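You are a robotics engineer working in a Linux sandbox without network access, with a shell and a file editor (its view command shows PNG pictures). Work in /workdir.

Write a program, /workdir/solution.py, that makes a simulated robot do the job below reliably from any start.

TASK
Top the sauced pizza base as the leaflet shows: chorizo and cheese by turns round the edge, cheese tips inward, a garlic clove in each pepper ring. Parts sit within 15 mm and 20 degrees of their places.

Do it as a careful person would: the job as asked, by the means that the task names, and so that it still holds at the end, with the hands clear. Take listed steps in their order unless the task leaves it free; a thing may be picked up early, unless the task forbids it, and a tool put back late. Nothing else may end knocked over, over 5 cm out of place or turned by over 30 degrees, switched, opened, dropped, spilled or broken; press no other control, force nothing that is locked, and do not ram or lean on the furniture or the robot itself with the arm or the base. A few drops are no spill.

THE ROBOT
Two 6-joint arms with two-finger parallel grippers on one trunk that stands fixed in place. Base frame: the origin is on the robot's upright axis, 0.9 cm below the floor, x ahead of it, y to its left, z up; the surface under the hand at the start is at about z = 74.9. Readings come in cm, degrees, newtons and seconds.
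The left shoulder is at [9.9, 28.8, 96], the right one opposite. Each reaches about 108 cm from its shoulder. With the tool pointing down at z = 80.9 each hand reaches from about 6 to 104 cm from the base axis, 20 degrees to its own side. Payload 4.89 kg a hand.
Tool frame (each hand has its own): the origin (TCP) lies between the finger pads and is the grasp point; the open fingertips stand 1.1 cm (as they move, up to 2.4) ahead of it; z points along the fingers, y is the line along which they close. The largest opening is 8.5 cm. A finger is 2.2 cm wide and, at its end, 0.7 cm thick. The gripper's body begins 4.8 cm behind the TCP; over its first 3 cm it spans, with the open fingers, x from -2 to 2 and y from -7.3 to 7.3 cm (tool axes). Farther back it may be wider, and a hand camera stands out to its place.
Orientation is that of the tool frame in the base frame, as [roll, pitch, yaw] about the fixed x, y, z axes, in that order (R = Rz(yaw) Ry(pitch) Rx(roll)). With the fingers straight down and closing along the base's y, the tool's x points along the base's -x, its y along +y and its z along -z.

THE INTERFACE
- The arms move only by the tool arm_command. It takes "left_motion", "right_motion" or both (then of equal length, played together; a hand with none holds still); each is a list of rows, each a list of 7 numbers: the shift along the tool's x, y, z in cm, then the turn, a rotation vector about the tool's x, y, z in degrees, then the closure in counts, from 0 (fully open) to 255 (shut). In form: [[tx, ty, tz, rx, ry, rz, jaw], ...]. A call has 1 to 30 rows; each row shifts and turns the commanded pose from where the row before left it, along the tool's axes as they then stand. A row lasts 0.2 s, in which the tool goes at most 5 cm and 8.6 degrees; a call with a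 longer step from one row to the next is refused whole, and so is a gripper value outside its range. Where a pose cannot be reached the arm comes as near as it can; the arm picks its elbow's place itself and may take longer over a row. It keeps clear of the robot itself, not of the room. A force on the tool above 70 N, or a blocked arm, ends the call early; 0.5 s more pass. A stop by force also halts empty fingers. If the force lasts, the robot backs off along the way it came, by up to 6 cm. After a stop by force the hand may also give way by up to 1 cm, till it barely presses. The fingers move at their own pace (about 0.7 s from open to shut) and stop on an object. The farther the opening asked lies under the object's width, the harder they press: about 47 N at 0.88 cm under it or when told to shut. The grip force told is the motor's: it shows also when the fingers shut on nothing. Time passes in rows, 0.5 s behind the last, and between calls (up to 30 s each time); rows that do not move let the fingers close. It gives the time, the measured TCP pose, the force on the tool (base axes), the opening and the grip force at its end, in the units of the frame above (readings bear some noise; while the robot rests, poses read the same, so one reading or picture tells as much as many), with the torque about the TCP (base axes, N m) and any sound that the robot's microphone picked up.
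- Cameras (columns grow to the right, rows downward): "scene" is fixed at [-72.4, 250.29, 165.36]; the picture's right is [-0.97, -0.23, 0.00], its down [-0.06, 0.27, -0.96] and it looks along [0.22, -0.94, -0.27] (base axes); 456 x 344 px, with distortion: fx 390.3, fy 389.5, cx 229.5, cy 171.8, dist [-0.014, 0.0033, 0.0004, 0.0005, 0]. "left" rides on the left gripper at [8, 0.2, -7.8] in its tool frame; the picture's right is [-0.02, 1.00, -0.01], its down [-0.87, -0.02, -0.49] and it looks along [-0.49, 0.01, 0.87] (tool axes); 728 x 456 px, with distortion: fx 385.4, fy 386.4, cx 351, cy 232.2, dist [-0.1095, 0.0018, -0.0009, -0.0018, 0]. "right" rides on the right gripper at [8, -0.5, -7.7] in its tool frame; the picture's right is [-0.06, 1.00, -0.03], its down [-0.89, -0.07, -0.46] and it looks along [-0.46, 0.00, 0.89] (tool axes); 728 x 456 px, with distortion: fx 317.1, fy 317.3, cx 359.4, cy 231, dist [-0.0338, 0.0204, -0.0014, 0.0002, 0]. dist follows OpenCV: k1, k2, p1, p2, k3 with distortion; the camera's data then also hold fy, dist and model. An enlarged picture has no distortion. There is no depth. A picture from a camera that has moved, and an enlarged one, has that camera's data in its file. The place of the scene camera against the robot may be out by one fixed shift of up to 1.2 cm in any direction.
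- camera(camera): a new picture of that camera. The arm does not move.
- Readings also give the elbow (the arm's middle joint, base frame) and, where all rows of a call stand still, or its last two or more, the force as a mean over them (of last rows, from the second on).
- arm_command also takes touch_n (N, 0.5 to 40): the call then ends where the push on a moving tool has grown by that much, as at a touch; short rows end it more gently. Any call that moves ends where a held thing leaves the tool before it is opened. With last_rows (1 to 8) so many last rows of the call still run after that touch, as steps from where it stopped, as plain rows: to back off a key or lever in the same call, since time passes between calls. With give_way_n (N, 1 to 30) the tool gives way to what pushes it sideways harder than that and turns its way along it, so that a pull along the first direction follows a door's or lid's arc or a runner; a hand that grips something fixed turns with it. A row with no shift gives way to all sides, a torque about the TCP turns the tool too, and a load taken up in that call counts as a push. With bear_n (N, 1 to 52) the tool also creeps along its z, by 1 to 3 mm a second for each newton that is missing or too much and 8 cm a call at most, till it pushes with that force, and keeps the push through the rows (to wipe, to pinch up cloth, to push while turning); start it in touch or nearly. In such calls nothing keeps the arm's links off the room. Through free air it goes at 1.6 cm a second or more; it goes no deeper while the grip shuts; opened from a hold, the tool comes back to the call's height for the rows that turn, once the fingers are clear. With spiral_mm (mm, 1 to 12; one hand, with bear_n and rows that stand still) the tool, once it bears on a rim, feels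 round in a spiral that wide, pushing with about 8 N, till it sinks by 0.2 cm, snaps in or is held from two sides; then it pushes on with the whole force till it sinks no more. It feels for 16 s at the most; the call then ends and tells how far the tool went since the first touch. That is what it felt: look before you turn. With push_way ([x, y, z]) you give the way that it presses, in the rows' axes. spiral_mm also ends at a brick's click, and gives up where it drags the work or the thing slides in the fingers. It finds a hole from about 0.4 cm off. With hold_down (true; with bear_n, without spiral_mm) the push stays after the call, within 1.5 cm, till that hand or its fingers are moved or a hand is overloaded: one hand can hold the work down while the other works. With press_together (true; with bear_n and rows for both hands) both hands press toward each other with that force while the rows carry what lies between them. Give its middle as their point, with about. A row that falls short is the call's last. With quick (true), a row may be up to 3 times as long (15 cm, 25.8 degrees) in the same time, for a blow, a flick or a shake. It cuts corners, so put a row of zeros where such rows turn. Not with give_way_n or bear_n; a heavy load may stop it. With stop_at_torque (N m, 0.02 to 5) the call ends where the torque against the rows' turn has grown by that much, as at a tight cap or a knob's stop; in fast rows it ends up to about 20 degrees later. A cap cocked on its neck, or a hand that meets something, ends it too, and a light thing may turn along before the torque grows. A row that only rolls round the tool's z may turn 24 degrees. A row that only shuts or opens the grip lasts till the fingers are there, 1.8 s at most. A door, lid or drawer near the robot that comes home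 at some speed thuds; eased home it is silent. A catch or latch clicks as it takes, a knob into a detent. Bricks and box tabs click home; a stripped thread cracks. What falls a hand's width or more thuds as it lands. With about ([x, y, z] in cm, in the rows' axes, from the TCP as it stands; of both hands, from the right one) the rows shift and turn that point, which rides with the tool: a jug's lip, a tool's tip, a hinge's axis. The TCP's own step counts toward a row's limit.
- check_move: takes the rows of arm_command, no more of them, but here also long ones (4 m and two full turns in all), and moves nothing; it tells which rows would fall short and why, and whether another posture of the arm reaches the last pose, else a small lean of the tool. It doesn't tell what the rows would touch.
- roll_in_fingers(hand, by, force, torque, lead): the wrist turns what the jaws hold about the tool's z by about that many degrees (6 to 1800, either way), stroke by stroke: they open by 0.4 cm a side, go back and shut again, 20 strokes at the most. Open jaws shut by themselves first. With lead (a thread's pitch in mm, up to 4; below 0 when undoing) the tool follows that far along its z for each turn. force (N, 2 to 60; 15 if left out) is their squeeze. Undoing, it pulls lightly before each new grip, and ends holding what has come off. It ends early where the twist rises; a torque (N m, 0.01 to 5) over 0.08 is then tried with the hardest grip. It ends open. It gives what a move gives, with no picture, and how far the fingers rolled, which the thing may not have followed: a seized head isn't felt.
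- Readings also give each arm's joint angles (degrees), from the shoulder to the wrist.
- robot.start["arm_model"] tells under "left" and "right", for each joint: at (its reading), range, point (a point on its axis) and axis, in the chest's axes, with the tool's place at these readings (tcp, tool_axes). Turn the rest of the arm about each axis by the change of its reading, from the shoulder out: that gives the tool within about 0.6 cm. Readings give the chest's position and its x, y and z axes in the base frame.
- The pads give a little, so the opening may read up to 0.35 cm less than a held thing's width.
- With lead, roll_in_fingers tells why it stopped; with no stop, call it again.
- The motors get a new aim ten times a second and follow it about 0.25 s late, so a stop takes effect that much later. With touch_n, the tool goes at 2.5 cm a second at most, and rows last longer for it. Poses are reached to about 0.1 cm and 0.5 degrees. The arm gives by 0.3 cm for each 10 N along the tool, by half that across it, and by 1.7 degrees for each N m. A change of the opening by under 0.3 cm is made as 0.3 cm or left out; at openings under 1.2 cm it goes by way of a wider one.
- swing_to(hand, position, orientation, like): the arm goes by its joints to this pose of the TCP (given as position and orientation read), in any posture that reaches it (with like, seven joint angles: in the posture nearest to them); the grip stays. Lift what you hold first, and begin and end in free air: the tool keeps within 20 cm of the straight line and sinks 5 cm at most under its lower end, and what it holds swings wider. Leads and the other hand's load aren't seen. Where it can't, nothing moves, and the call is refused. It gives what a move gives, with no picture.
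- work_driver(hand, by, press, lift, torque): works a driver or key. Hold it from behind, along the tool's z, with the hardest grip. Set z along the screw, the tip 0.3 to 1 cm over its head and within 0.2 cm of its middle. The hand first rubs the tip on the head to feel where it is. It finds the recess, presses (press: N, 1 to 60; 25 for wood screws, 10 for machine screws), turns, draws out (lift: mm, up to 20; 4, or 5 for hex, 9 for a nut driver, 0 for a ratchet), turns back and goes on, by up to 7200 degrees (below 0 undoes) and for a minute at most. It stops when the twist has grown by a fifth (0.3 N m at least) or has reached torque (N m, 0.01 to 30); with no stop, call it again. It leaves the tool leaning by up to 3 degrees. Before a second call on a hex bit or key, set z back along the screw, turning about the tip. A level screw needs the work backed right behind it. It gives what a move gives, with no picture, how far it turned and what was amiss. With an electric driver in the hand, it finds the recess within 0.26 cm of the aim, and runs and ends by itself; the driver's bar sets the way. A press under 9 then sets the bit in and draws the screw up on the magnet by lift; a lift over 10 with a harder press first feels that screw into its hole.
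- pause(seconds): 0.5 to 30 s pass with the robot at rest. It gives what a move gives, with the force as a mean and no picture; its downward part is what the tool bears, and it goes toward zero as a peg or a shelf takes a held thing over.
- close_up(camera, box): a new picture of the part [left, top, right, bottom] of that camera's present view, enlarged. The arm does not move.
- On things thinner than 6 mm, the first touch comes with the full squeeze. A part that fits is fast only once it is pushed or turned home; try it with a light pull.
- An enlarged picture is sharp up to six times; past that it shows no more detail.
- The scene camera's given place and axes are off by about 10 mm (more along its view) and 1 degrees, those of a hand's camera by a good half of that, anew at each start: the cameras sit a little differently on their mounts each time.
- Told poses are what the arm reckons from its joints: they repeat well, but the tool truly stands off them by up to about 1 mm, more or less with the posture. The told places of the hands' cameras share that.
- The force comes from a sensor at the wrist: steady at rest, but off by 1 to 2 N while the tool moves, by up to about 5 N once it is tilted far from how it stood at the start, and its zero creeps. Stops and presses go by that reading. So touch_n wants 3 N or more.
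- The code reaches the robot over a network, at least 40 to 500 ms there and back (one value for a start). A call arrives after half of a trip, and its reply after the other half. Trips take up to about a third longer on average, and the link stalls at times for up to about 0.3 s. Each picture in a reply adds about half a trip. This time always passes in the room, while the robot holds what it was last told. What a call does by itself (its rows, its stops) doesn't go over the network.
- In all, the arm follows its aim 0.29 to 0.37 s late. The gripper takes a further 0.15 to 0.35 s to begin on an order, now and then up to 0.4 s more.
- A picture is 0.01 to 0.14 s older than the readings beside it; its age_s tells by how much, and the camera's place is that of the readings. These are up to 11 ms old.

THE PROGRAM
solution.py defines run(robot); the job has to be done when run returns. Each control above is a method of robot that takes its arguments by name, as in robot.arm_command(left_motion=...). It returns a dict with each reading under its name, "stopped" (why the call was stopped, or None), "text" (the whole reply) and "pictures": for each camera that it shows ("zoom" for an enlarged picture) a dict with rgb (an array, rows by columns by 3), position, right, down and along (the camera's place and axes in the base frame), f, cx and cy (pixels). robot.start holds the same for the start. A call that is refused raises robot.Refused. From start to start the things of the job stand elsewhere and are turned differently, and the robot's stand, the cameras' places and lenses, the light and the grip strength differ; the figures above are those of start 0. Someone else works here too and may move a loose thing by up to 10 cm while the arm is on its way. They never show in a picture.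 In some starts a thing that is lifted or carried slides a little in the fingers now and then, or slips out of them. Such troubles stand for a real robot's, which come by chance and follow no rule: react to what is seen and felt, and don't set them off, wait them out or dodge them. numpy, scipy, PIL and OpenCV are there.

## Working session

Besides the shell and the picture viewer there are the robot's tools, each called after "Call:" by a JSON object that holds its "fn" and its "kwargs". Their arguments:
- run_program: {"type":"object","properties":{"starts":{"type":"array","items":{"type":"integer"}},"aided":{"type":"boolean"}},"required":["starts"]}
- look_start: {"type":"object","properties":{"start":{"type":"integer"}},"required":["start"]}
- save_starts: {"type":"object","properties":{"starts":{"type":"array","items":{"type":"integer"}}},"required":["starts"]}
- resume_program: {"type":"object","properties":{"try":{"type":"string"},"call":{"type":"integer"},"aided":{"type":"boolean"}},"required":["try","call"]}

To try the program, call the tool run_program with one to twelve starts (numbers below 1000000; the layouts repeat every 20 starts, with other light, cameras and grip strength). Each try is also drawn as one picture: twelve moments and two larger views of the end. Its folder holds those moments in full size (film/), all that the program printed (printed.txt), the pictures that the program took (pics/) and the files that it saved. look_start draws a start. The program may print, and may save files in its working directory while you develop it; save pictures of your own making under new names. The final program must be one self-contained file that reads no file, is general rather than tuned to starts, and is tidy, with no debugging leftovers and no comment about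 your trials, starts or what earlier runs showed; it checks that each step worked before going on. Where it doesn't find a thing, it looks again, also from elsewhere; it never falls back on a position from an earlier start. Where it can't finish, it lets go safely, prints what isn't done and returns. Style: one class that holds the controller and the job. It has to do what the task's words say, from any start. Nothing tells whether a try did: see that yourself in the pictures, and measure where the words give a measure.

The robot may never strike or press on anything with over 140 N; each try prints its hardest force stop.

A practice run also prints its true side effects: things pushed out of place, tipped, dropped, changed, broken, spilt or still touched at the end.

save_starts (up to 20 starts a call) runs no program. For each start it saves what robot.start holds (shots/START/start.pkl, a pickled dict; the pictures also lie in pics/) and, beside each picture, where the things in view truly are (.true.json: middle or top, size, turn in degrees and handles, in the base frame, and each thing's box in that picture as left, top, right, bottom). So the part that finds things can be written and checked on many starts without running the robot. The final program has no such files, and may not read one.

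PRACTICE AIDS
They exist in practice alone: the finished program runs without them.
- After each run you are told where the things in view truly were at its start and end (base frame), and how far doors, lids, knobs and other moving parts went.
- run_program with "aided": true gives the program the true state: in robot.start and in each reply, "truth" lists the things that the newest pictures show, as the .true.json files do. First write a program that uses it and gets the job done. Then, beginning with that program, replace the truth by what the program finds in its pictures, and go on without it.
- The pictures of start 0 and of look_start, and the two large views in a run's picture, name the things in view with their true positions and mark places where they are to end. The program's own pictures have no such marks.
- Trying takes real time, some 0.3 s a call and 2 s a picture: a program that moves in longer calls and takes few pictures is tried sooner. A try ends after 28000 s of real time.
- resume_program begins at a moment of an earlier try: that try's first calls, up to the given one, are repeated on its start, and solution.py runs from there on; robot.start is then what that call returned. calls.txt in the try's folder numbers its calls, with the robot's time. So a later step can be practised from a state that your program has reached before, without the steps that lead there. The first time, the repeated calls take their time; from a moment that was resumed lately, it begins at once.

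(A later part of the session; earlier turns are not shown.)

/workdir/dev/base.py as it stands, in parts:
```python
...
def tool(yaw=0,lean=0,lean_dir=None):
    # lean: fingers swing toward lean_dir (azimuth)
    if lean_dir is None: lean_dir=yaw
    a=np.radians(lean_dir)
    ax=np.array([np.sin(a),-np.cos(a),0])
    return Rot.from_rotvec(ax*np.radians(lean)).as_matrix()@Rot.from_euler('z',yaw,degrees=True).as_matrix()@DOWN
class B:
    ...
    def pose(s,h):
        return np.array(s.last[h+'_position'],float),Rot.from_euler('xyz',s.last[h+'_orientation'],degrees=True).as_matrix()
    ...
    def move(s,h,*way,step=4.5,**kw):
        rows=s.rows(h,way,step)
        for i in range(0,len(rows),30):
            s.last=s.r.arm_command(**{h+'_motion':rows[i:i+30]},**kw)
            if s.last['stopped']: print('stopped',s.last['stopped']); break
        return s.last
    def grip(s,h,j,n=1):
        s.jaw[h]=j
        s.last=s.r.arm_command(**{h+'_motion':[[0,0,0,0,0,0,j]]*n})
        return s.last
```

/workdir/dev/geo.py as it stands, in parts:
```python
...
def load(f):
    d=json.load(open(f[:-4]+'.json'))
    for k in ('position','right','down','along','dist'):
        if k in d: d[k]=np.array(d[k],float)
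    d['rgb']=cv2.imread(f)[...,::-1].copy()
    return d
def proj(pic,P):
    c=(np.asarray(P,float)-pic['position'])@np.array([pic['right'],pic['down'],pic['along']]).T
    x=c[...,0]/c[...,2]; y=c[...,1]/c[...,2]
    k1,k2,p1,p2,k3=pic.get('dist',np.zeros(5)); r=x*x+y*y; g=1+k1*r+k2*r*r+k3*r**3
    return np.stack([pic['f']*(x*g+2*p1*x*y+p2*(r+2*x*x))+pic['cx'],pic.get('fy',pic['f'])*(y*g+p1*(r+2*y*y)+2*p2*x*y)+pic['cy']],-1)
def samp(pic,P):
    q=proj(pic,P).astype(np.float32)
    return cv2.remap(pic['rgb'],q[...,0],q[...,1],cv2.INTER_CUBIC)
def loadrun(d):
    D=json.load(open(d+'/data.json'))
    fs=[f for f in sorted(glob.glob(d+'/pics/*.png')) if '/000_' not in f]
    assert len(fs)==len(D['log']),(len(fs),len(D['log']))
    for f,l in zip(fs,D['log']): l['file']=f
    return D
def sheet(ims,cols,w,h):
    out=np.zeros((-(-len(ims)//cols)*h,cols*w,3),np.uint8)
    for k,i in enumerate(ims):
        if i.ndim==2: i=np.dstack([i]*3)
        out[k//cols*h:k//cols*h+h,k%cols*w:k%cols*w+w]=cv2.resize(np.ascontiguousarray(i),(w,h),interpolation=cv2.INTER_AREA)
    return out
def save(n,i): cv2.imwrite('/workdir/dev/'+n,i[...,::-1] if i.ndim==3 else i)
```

View /workdir/dev/t.png

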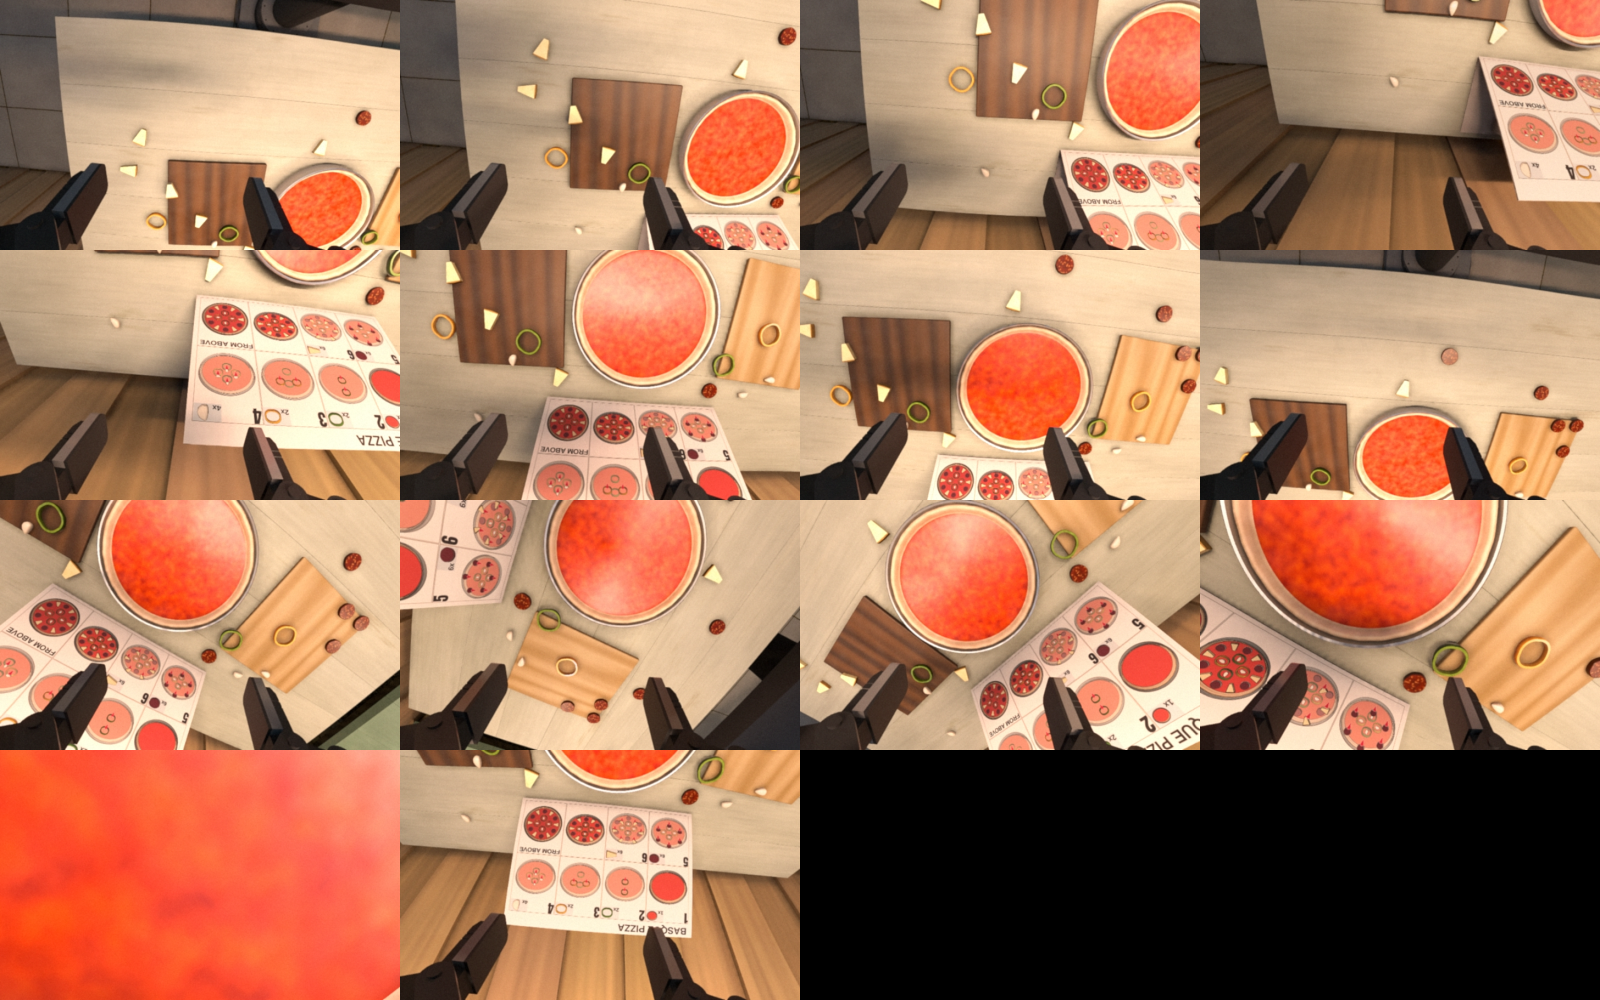

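View /workdir/dev/t2.png

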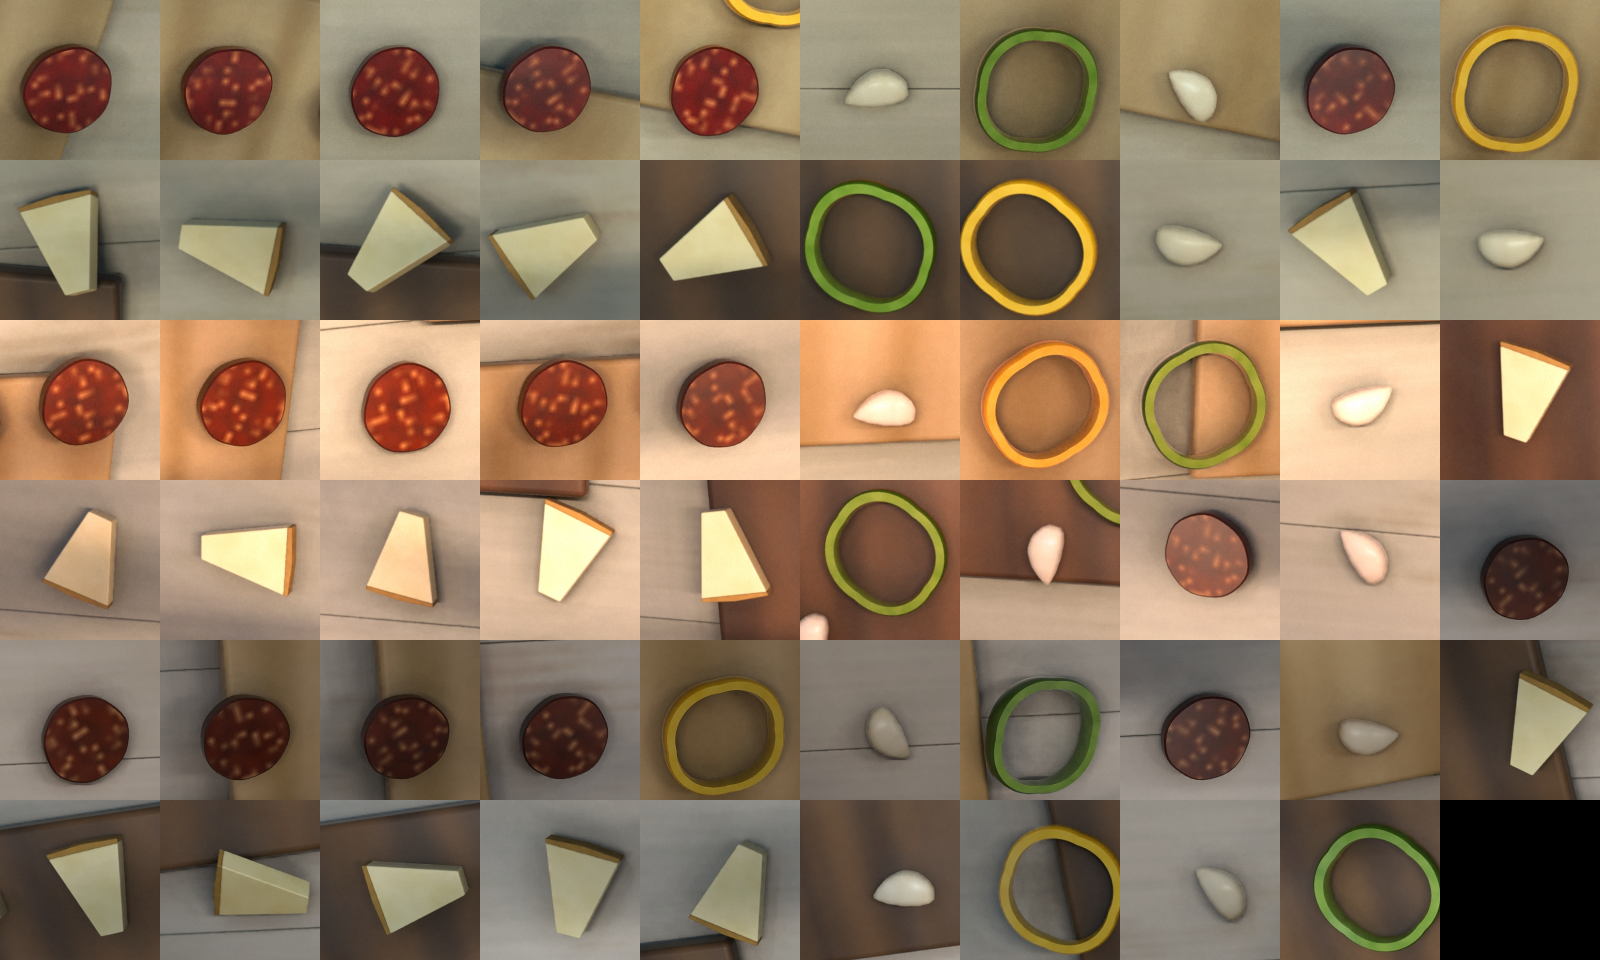

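```bash
cd /workdir/dev; cat > cal.py <<'E'
from geo import *
from scipy.optimize import least_squares
from scipy.spatial.transform import Rotation as Rot
from scipy.ndimage import gaussian_filter1d as gf
np.set_printoptions(precision=2,suppress=True,linewidth=200)
def rays(p,q):
    K=np.array([[p['f'],0,p['cx']],[0,p.get('fy',p['f']),p['cy']],[0,0,1]])
    u=cv2.undistortPointsIter(np.asarray(q,float).reshape(-1,1,2),K,p.get('dist',np.zeros(5)),None,None,(3,40,1e-9))[:,0]
    return np.c_[u,np.ones(len(u))]
def corr(p,x):
    A=np.array([p['right'],p['down'],p['along']]); B=Rot.from_rotvec(x[3:],degrees=True).as_matrix()@A
    return dict(p,position=p['position']+x[:3]@A,right=B[0],down=B[1],along=B[2])
def hit(p,r,z):
    d=r@np.array([p['right'],p['down'],p['along']]); return p['position']+d*((z-p['position'][2])/d[:,2:3])
def calib(D,c):
    L=[l for l in D['log'] if l['tag'] in('survey','pizza')]; V=[load(l['file']) for l in L]
    x=np.r_[c[0],c[1],c[2],12.7,np.zeros(12)]
    ang=np.radians(np.arange(0,360,3.)); U=np.c_[np.cos(ang),np.sin(ang),0*ang]
    sl={'left':slice(4,10),'right':slice(10,16)}
    for span in (2,.6,.4):
        obs=[]
        for l,p in zip(L,V):
            q=corr(p,x[sl[l['hand']]]); t=np.arange(-span,span,.02)
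            P=x[:3]+U[:,None]*(x[3]+t)[None,:,None]; px=proj(q,P); im=samp(dict(q,rgb=q['rgb'].astype(np.float32)),P)
            sig=im[...,1]-(im[...,0] if span>1 else 0)
            g=gf(sig,4,axis=1,order=1); k=g.argmax(1); d=P[:,0]-q['position']; d/=np.linalg.norm(d,axis=1)[:,None]
            ok=(px.min((1,2))>3)&(px[...,0].max(1)<724)&(px[...,1].max(1)<270)&((d*U).sum(1)>-.3)&(d[:,2]<-.7)
            i=np.flatnonzero(ok)
            if len(i)>15: obs.append((l['hand'],p,rays(p,px[i,k[i]]),i))
        def res(x):
            return np.concatenate([np.linalg.norm(hit(corr(p,x[sl[h]]),r,x[2])[:,:2]-x[:2],axis=1)-x[3] for h,p,r,i in obs]+[x[4:]*.05])
        x=least_squares(res,x,loss='soft_l1',f_scale=.04).x
    r=res(x)[:-12]; I=np.concatenate([o[3] for o in obs])
    prof=np.array([np.median(r[I==i]) for i in range(120)])
    return x,np.median(abs(r)),prof,np.median(abs(r-prof[I]))
if __name__=='__main__':
  ims=[]
  for s in (0,3,7):
    D=loadrun(f'../runs/005_start{s}'); t=[t for t in D['T'] if 'pizza' in t['name']][0]
    x,m,prof,m2=calib(D,t['centre']); print(t['centre'],t['size'],t['foot_top_z'],t['yaw'],x,m,m2); print(np.abs(np.fft.rfft(prof))[:14]/60*10)
    l=[l for l in D['log'] if l['tag']=='pizza'][6]; p=corr(load(l['file']),x[10:])
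    u,v=np.meshgrid(np.linspace(-16,16,540),np.linspace(-16,16,540)); a=np.radians(t['yaw'])
    ims.append(samp(p,x[:3]+u[...,None]*[np.cos(a),np.sin(a),0]-v[...,None]*np.array([-np.sin(a),np.cos(a),0])))
    np.save(f'cal{s}.npy',x)
  save('t.png',np.hstack(ims))
E
python3 cal.py
```

```text
[71.4, -4.9, 76.6] [30.7, 30.7, 3.4] [74.9, 78.3] -76.0 [71.41 -4.9  76.21 13.29  0.55  0.12 -0.09 -0.25  0.42  0.72  0.52 -0.41 -0.31  0.4  -0.18  0.41] 0.019695346172140304 0.01745551668762957
[0.01 0.02 0.02 0.04 0.05 0.03 0.02 0.04 0.01 0.02 0.02 0.01 0.01 0.03]
[66.9, -6.1, 75.3] [29.6, 29.6, 3.3] [73.6, 77.0] -95.0 [66.88 -6.2  74.75 12.83 -0.43  0.06 -0.33 -0.16  0.01 -0.36 -0.05  0.22  0.01  0.28  0.07  0.16] 0.022763996785120533 0.022194260770205254
[0.03 0.03 0.04 0.04 0.04 0.01 0.03 0.01 0.02 0.02 0.01 0.02 0.01 0.02]
[64.1, -4.0, 75.3] [29.3, 29.3, 3.3] [73.7, 77.0] -67.0 [64.06 -3.99 75.14 12.66 -0.47 -0.21 -0.64 -0.32 -0.02 -0.18 -0.69 -0.37  0.23  0.05 -0.06  0.65] 0.018943708335010356 0.01684648042200454
[0.02 0.01 0.02 0.01 0.01 0.02 0.02 0.05 0.01 0.03 0.01 0.01 0.02 0.04]
```

View /workdir/dev/t.png

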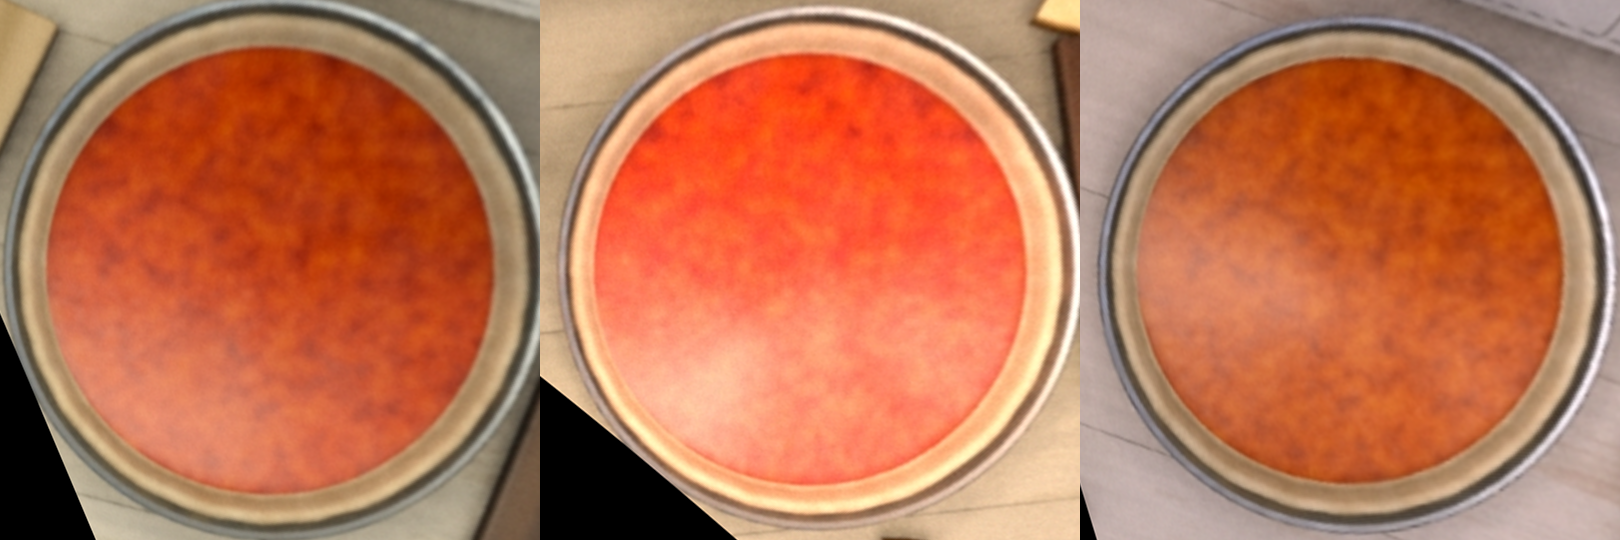

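```bash
cd /workdir/dev; cat > crust.py <<'E'
from cal import *
ims=[]
ang=np.radians(np.arange(0,360,.25))
for s in (0,3,7):
    D=loadrun(f'../runs/005_start{s}'); t=[t for t in D['T'] if 'pizza' in t['name']][0]; x=np.load(f'cal{s}.npy')
    l=[l for l in D['log'] if l['tag']=='pizza'][6]; p=corr(load(l['file']),x[10:])
    a=ang+np.radians(t['yaw']+90); U=np.c_[np.cos(a),np.sin(a),0*a]
    ims.append(samp(p,x[:3]+[0,0,1.5]+U[None]*(x[3]*np.linspace(.93,1.22,140))[:,None,None]))
ab=cv2.imread('above.png')[...,::-1]
for im in (ab[:,:900],ab[:,900:]):
    f=im.astype(np.float32); m=((f[...,0]-f[...,1])/(f[...,0]+f[...,1]+1)>.3).astype(np.uint8)
    c=max(cv2.findContours(m,0,1)[0],key=cv2.contourArea); (cx,cy),(a,b),th=cv2.fitEllipse(c); print(cx,cy,a,b,th)
    R=Rot.from_euler('z',th,degrees=True).as_matrix()[:2,:2]; M=R@np.diag([a/2,b/2])@R.T
    U=np.c_[-np.sin(ang),-np.cos(ang)]@M.T
    q=(np.array([cx,cy])+U[None]*np.linspace(.93,1.22,140)[:,None,None]).astype(np.float32)
    ims.append(cv2.remap(np.ascontiguousarray(im),q[...,0],q[...,1],cv2.INTER_CUBIC))
save('t.png',np.vstack(ims))
E
python3 crust.py
```

```text
494.1773986816406 546.697998046875 555.3164672851562 579.6207275390625 64.37275695800781
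428.3433532714844 523.47705078125 551.0289306640625 580.529541015625 62.83307647705078
```

View /workdir/dev/t.png

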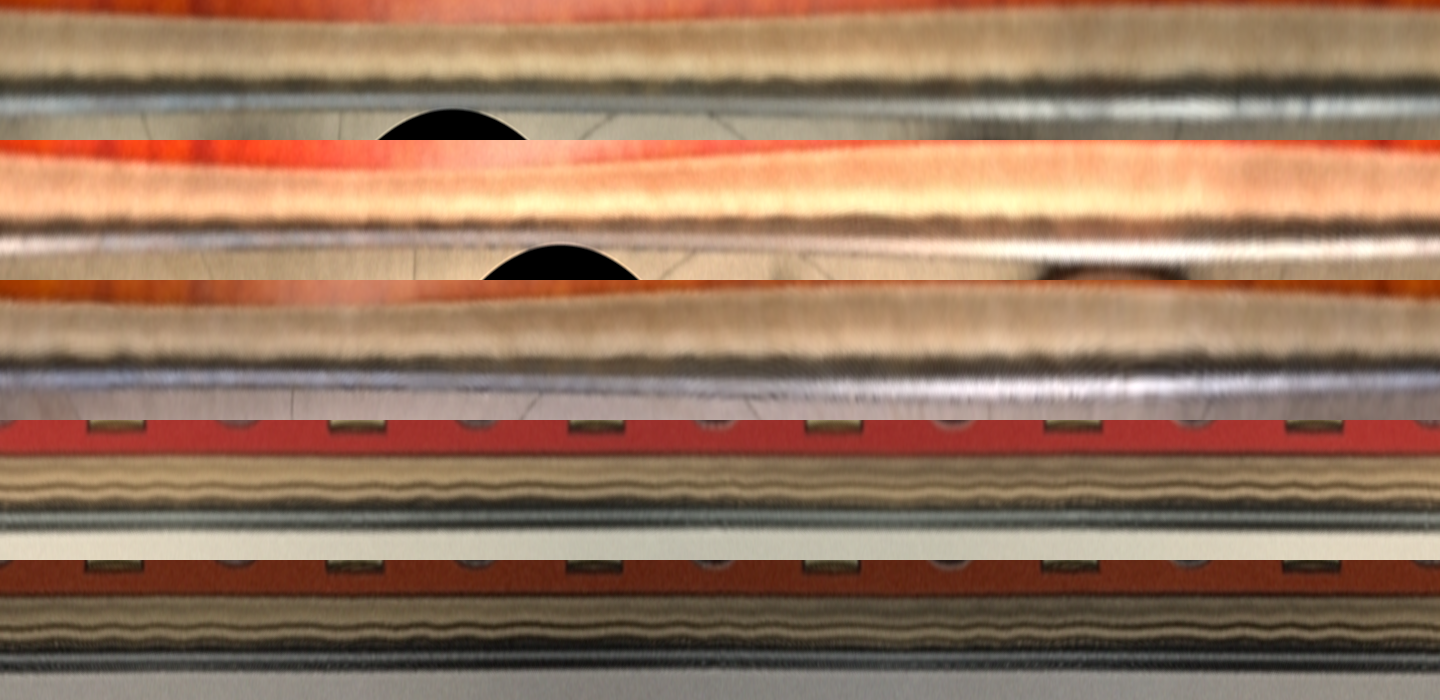

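```bash
cd /workdir/dev; cat >> crust.py <<'E'
from scipy.ndimage import gaussian_filter
def wave(im):
    g=gaussian_filter(np.log(im[...,:2].astype(float).sum(2)+10),(2,3),mode=('nearest','wrap'))
    d=np.gradient(g,axis=0); rr=np.linspace(.93,1.22,140)
    w=(rr>1.075)&(rr<1.115)
    e=np.maximum(-d[w],0)**4
    r=(e*rr[w][:,None]).sum(0)/e.sum(0)
    F=np.fft.rfft(r); F[:5]=0; F[45:]=0
    return F
W=[wave(i) for i in ims]
for F in W: print((abs(F[5:45])/720*1e4).round().astype(int))
for i in range(3):
  for j in (3,4):
    c=np.fft.irfft(W[i]*np.conj(W[j]))*720/np.linalg.norm(W[i])/np.linalg.norm(W[j])
    pk=np.flatnonzero((c>np.roll(c,1))&(c>np.roll(c,-1))); pk=pk[np.argsort(-c[pk])][:4]
    print(i,j,pk/4,c[pk])
E
python3 crust.py
```

```text
494.1773986816406 546.697998046875 555.3164672851562 579.6207275390625 64.37275695800781
428.3433532714844 523.47705078125 551.0289306640625 580.529541015625 62.83307647705078
[ 3  3  2  2  1  3  4  2  9  2  1  2  2 11  2  2  2  1  4  2  3  1  2 12  1  2  1  0  8  1  1  2  3  3  0  1  1  2  1  1]
[ 3  3  3  4  3  3  1  4  7  1  1  1  2 10  3  1  1  2  4  1  2  1  1 11  1  1  1  2  4  1  1  1  1  1  2  1  1  1  0  1]
[ 9  5  1  4  2  6  6  3  6  1  4  1  0 14  4  3  1  3  6  2  1  2  2 13  3  0  2  4  7  1  1  1  1  1  0  2  2  1  3  3]
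[ 5  3  1  4  1  2  4  4  9  3  2  4  4 13  3  4  2  2  5  1  3  4  3 12  3  3  4  2  7  1  2  1  1  4  2  1  0  0  1  1]
[6 8 3 8 1 2 5 4 4 5 3 7 6 5 5 9 4 4 4 2 5 8 4 4 4 9 6 5 3 2 4 2 1 1 3 3 3 3 1 1]
0 3 [142.     1.   219.75 283.25] [0.77 0.68 0.64 0.61]
0 4 [142.25  77.25 282.75   1.  ] [0.36 0.26 0.22 0.18]
1 3 [220.   142.     1.25 283.  ] [0.65 0.63 0.59 0.53]
1 4 [141.75 243.25 220.75 283.  ] [0.28 0.22 0.2  0.19]
2 3 [142.25   1.5  220.25 283.5 ] [0.72 0.7  0.64 0.57]
2 4 [142.5   1.5 221.  166. ] [0.4  0.26 0.26 0.21]
```

```bash
cd /workdir/dev; cat > shp.py <<'E'
from cal import *
G={}
for s in (0,3,7):
    D=loadrun(f'../runs/005_start{s}'); x=np.load(f'cal{s}.npy'); k=x[3]/13.0
    for l in D['log']:
        if l['tag']!='near': continue
        t=[t for t in D['T'] if t['centre']==l['P']][0]
        if t['tilt']>2: continue
        p=corr(load(l['file']),x[4:10] if l['hand']=='left' else x[10:])
        u,v=np.meshgrid(np.linspace(-3,3,301),np.linspace(-3,3,301)); a=np.radians(t['yaw'])
        c=np.array(t['centre']); 
        if 'garlic' not in t['name']: c[2]=t['foot_top_z'][1]
        im=samp(p,c+k*(u[...,None]*[np.cos(a),np.sin(a),0]-v[...,None]*np.array([-np.sin(a),np.cos(a),0])))
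        G.setdefault(t['name'],[]).append(im)
pickle.dump(G,open('shapes.pkl','wb'))
ims=[]
for n,L in G.items():
    for im in [np.mean(L,0).astype(np.uint8)]+L[1::2][:5]:
        im=im.copy(); im[::50,::5]=[0,255,255]; im[::5,::50]=[0,255,255]; ims.append(im)
    while len(ims)%6: ims.append(ims[-1]*0)
save('t.png',sheet(ims,6,301,301))
E
python3 shp.py
```

```text
(no output)
```

View /workdir/dev/t.png

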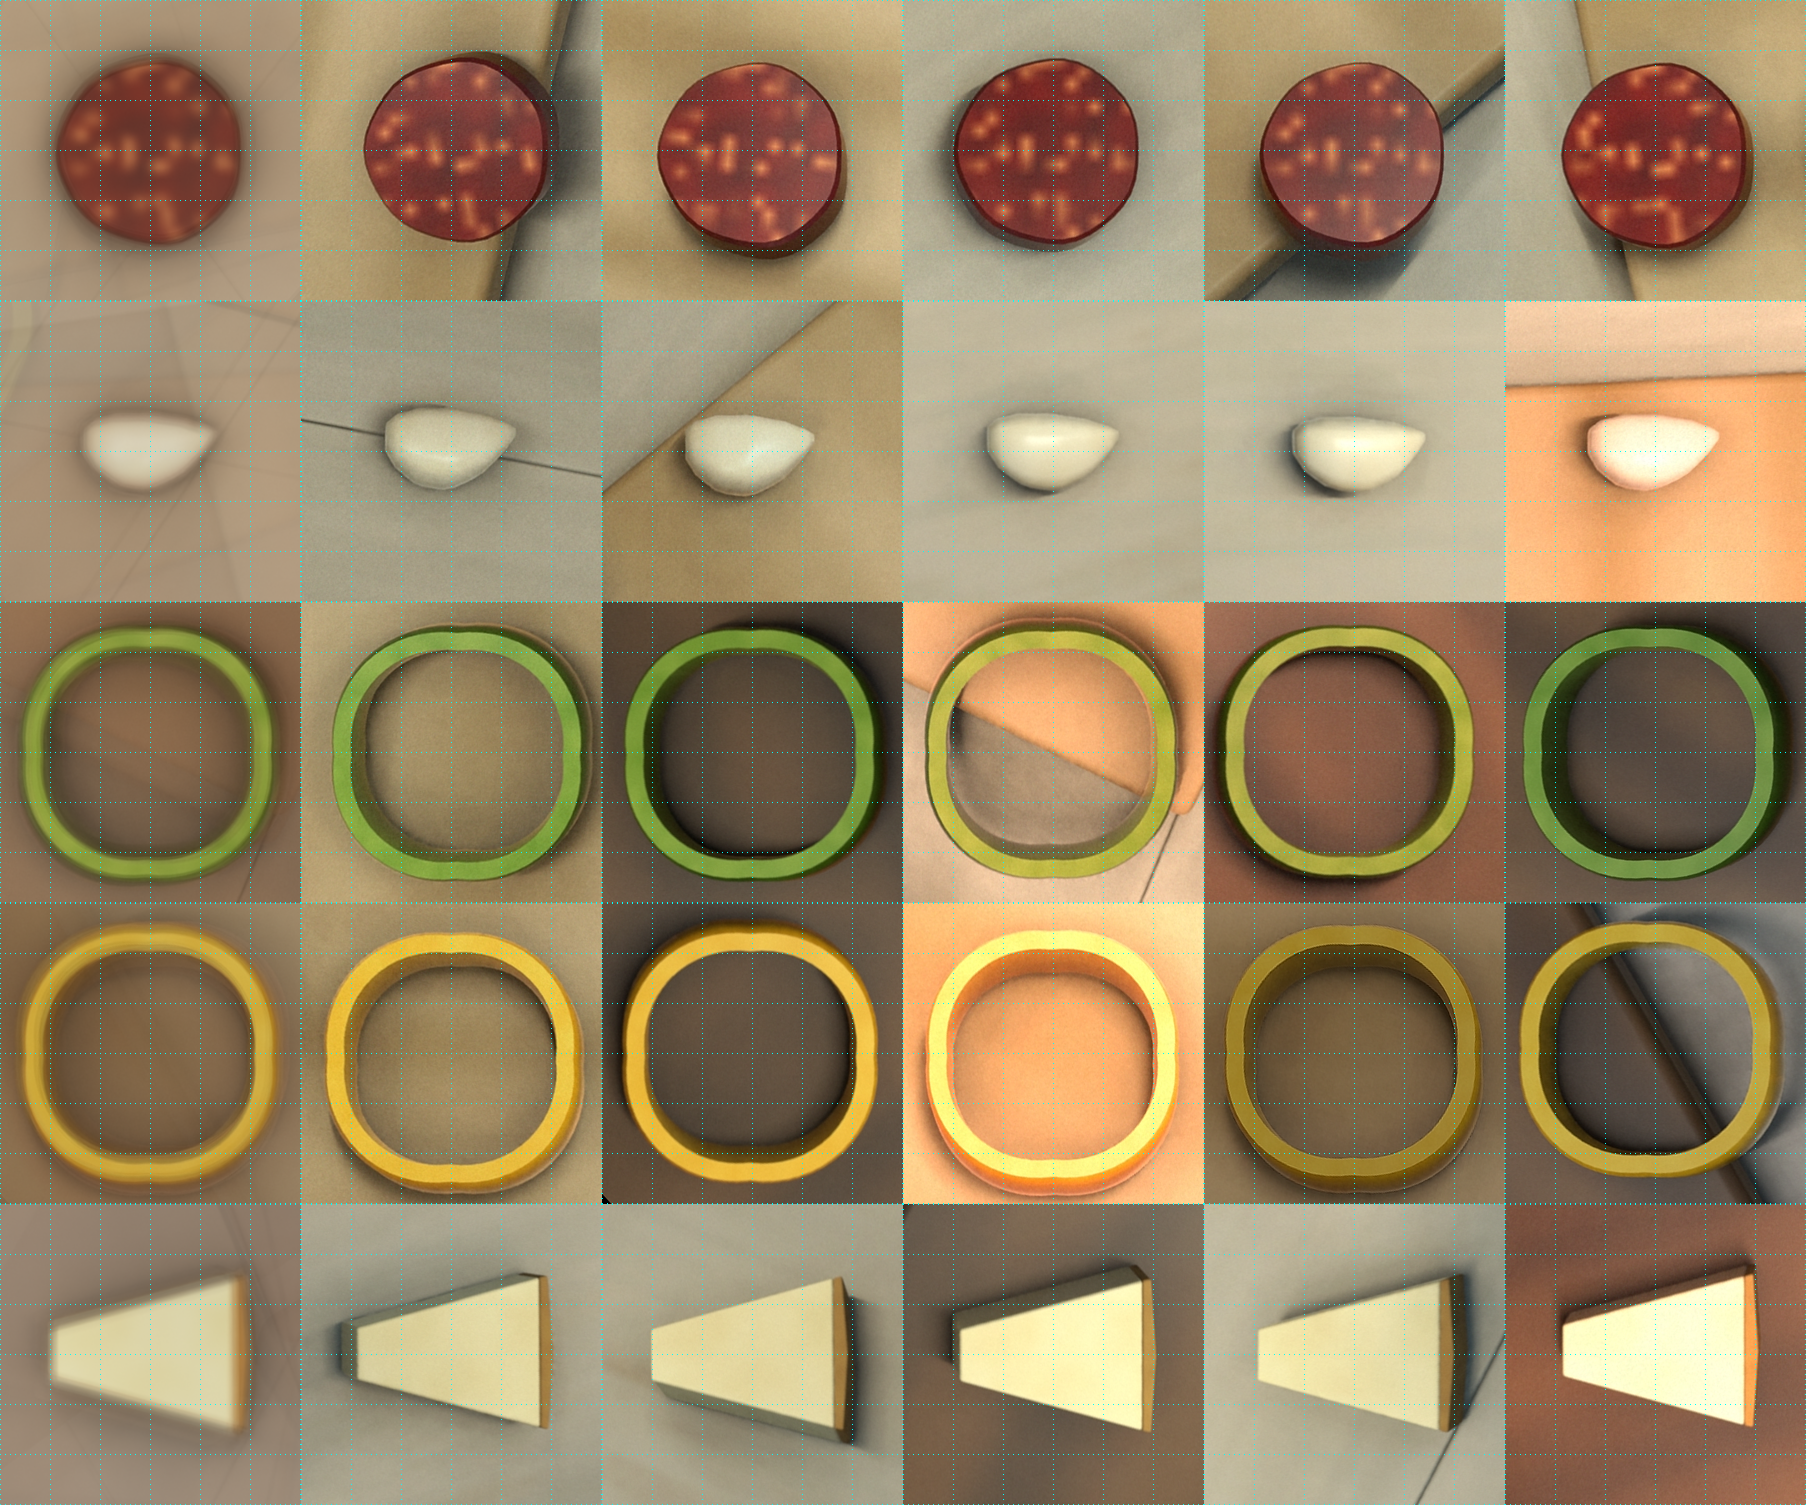

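```bash
cd /workdir
cat dev/base.py > solution.py; cat >> solution.py <<'E'
def tip(g): return 1.1+np.sqrt(5.75**2-(g/2-.57)**2)-4.4
def jaw(g): return float(np.interp(g,[0,1.13,2.12,3.24,4.23,5.24,6.83,8.51],[252,220,190,160,130,100,50,0]))
def run(robot):
    b=B(robot); T=robot.start['truth']
    tab=min(t['foot_top_z'][0] for t in T)
    for h,sg in (('left',1),('right',-1)):
        b.move(h,([45,sg*50,108],tool()))
    for g in (8.4,4,1):
        b.jaw['left']=jaw(g); R=tool()
        b.move('left',([36,52,tab+tip(g)+1],R),([36,52,tab+tip(g)+1],R)); b.grip('left',jaw(g),3)
        r=b.move('left',([36,52,tab+tip(g)-.6],R),step=.1,touch_n=3)
        print('touch',g,round(r['left_position'][2]-tab-tip(g),2),r['left_force'],r['left_finger_gap'])
        b.move('left',([36,52,tab+5],R))
    done=set()
    for t in T:
        n=t['name']
        if n in done or t['tilt']>1 or t['centre'][0]>85 or t['size'][0]>7: continue
        done.add(n)
        c=np.array(t['centre']); h='left' if c[1]>0 else 'right'
        yaw=t['yaw']+(90 if 'cheese' in n else 0); yaw=(yaw+90)%180-90
        w=t['size'][0 if 'cheese' in n else 1]; R=tool(yaw)
        p=np.array([c[0],c[1],t['foot_top_z'][0]+.2+tip(w)])
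        b.jaw[h]=jaw(w+1.2); q,Q=b.pose(h)
        b.move(h,([q[0],q[1],100],Q),([p[0],p[1],100],R),(p+[0,0,3],R)); r=b.move(h,(p,R),touch_n=4)
        print(n,w,np.round(b.pose(h)[0]-p,2),end=' ')
        for d in (.45,.1,-.25,-.6) if 'green' not in n else (.3,-.1):
            r=b.grip(h,jaw(w+d)); print((d,r[h+'_finger_gap'],r[h+'_grasp_force'],r[h+'_force'][2]),end='')
        r=b.move(h,(p+[0,0,5],R)); print(r[h+'_finger_gap'],r[h+'_grasp_force'])
        robot.camera(camera=h)
        b.move(h,(p,R),touch_n=4); b.grip(h,jaw(w+.6)); b.move(h,(p+[0,0,5],R)); r=robot.camera(camera=h)
        print([(u['centre'],u['yaw'],u['tilt'],t['centre'],t['yaw']) for u in r['truth'] if np.linalg.norm(u['centre']-c)<2])
E
```

```text
(no output)
```

Call:
{"fn": "run_program", "kwargs": {"starts": [0], "aided": true}}

```text
start 0: the program ran to its end; ended at 122 s after 72 calls; force stops 0; side effects: none; picture: runs/006_start0/film.png
truly, at the start (base frame, cm): chorizo slice middle [61.8, 38.3, 76.6], turned 92.0 degrees; sheep cheese piece middle [54.8, -22.4, 76.1], turned -170.0 degrees; chorizo slice middle [60.8, 31.9, 76.6], turned -177.0 degrees; sheep cheese piece middle [50.3, -7.3, 75.4], turned 69.0 degrees; sheep cheese piece middle [54.2, -32.1, 76.4], turned 130.0 degrees; chorizo slice middle [77.8, 41.6, 75.3], turned -120.0 degrees; sheep cheese piece middle [60.0, -52.3, 75.4], turned -68.0 degrees; chorizo slice middle [54.5, 22.0, 76.6], turned -142.0 degrees; sheep cheese piece middle [60.6, -41.2, 76.6], turned 111.0 degrees; chorizo slice middle [84.2, 24.4, 76.6], turned 157.0 degrees; green pepper ring middle [78.7, -39.7, 76.6], turned -115.0 degrees; garlic clove middle [96.4, 34.3, 75.5], turned -80.0 degrees; yellow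 pepper ring middle [72.9, -29.9, 76.6], turned 134.0 degrees; garlic clove middle [91.9, -33.1, 75.5], turned 74.0 degrees; green pepper ring middle [72.4, 21.2, 76.6], turned 85.0 degrees; garlic clove middle [82.7, 18.4, 76.8], turned -141.0 degrees
truly, at the end (base frame, cm): chorizo slice middle [77.8, 41.6, 75.3], turned -120.0 degrees; sheep cheese piece middle [60.0, -52.3, 75.4], turned -68.0 degrees; sheep cheese piece middle [60.6, -41.2, 76.6], turned 111.0 degrees; chorizo slice middle [84.2, 24.4, 76.6], turned 157.0 degrees; green pepper ring middle [78.7, -39.7, 76.6], turned -115.0 degrees; yellow pepper ring middle [72.9, -29.9, 76.6], turned 134.0 degrees; green pepper ring middle [72.4, 21.2, 76.6], turned 85.0 degrees; garlic clove middle [82.7, 18.4, 76.8], turned -141.0 degrees; yellow pepper ring middle [78.8, 26.8, 76.6], turned 171.0 degrees; garlic clove middle [88.5, -41.5, 75.5], turned 87.0 degrees; walnut topping board middle [69.6, -34.7, 75.5], turned -99.0 degrees; maple topping board middle [70.4, 25.5, 75.5], turned -102.0 degrees; sauced pizza base middle [71.4, -4.9, 76.6], turned -76.0 degrees; leaflet middle [99.4, -4.5, 87.5], turned -90.0 degrees
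stopped stopped in row 14 (left hand): the force on the tool changed by as much as was asked; the commanded pose now lies on the row's line, as far along as the tool got
touch 8.4 0.08 [-0.2, 0.1, 3.6] 8.12
stopped stopped in row 13 (left hand): the force on the tool changed by as much as was asked; the commanded pose now lies on the row's line, as far along as the tool got
touch 4 -0.02 [-0.3, -0.2, 0.5] 3.91
stopped stopped in row 13 (left hand): the force on the tool changed by as much as was asked; the commanded pose now lies on the row's line, as far along as the tool got
touch 1 -0.04 [0.0, 0.0, 0.0] 0.99
chorizo slice 3.8 [0.03 0.05 0.04] (0.45, 4.21, 0.0, 0.4)(0.1, 3.8, 0.1, 0.3)(-0.25, 3.56, 3.2, 3.0)(-0.6, 3.4, 8.0, 3.2)3.36 7.2
[([61.8, 38.3, 76.6], 92.0, 0, [61.8, 38.3, 76.6], 92.0)]
sheep cheese piece 4.0 [0.14 0.01 0.06] (0.45, 4.44, 0.1, 0.5)(0.1, 4.05, 0.1, 0.4)(-0.25, 3.96, 8.7, 0.3)(-0.6, 3.91, 24.6, 0.6)3.91 24.5
[([50.3, -7.2, 75.4], 69.0, 0, [50.3, -7.3, 75.4], 69.0)]
green pepper ring 5.2 [-0.04  0.   -0.05] (0.3, 5.45, 0.0, 0.6)(-0.1, 5.13, 2.5, 0.6)5.08 1.3
[([78.7, -39.7, 76.6], -115.0, 0, [78.7, -39.7, 76.6], -115.0)]
yellow pepper ring 5.2 [ 0.02  0.02 -0.01] (0.45, 5.57, 0.1, -0.1)(0.1, 5.29, 0.2, 0.2)(-0.25, 4.97, 2.7, 1.2)(-0.6, 4.71, 6.1, 1.0)4.67 5.7
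stopped stopped in row 2 (right hand): the force on the tool changed by as much as was asked; the commanded pose now lies on the row's line, as far along as the tool got
[([72.9, -29.9, 76.6], 134.0, 0, [72.9, -29.9, 76.6], 134.0)]
garlic clove 1.5 [ 0.05 -0.01  0.07] (0.45, 2.0, 0.0, 0.3)(0.1, 1.61, 0.1, 0.0)(-0.25, 1.47, 5.1, 0.4)(-0.6, 1.47, 23.3, 0.4)1.47 23.0
[([82.7, 18.4, 76.8], -141.0, 0, [82.7, 18.4, 76.8], -141.0)]
```

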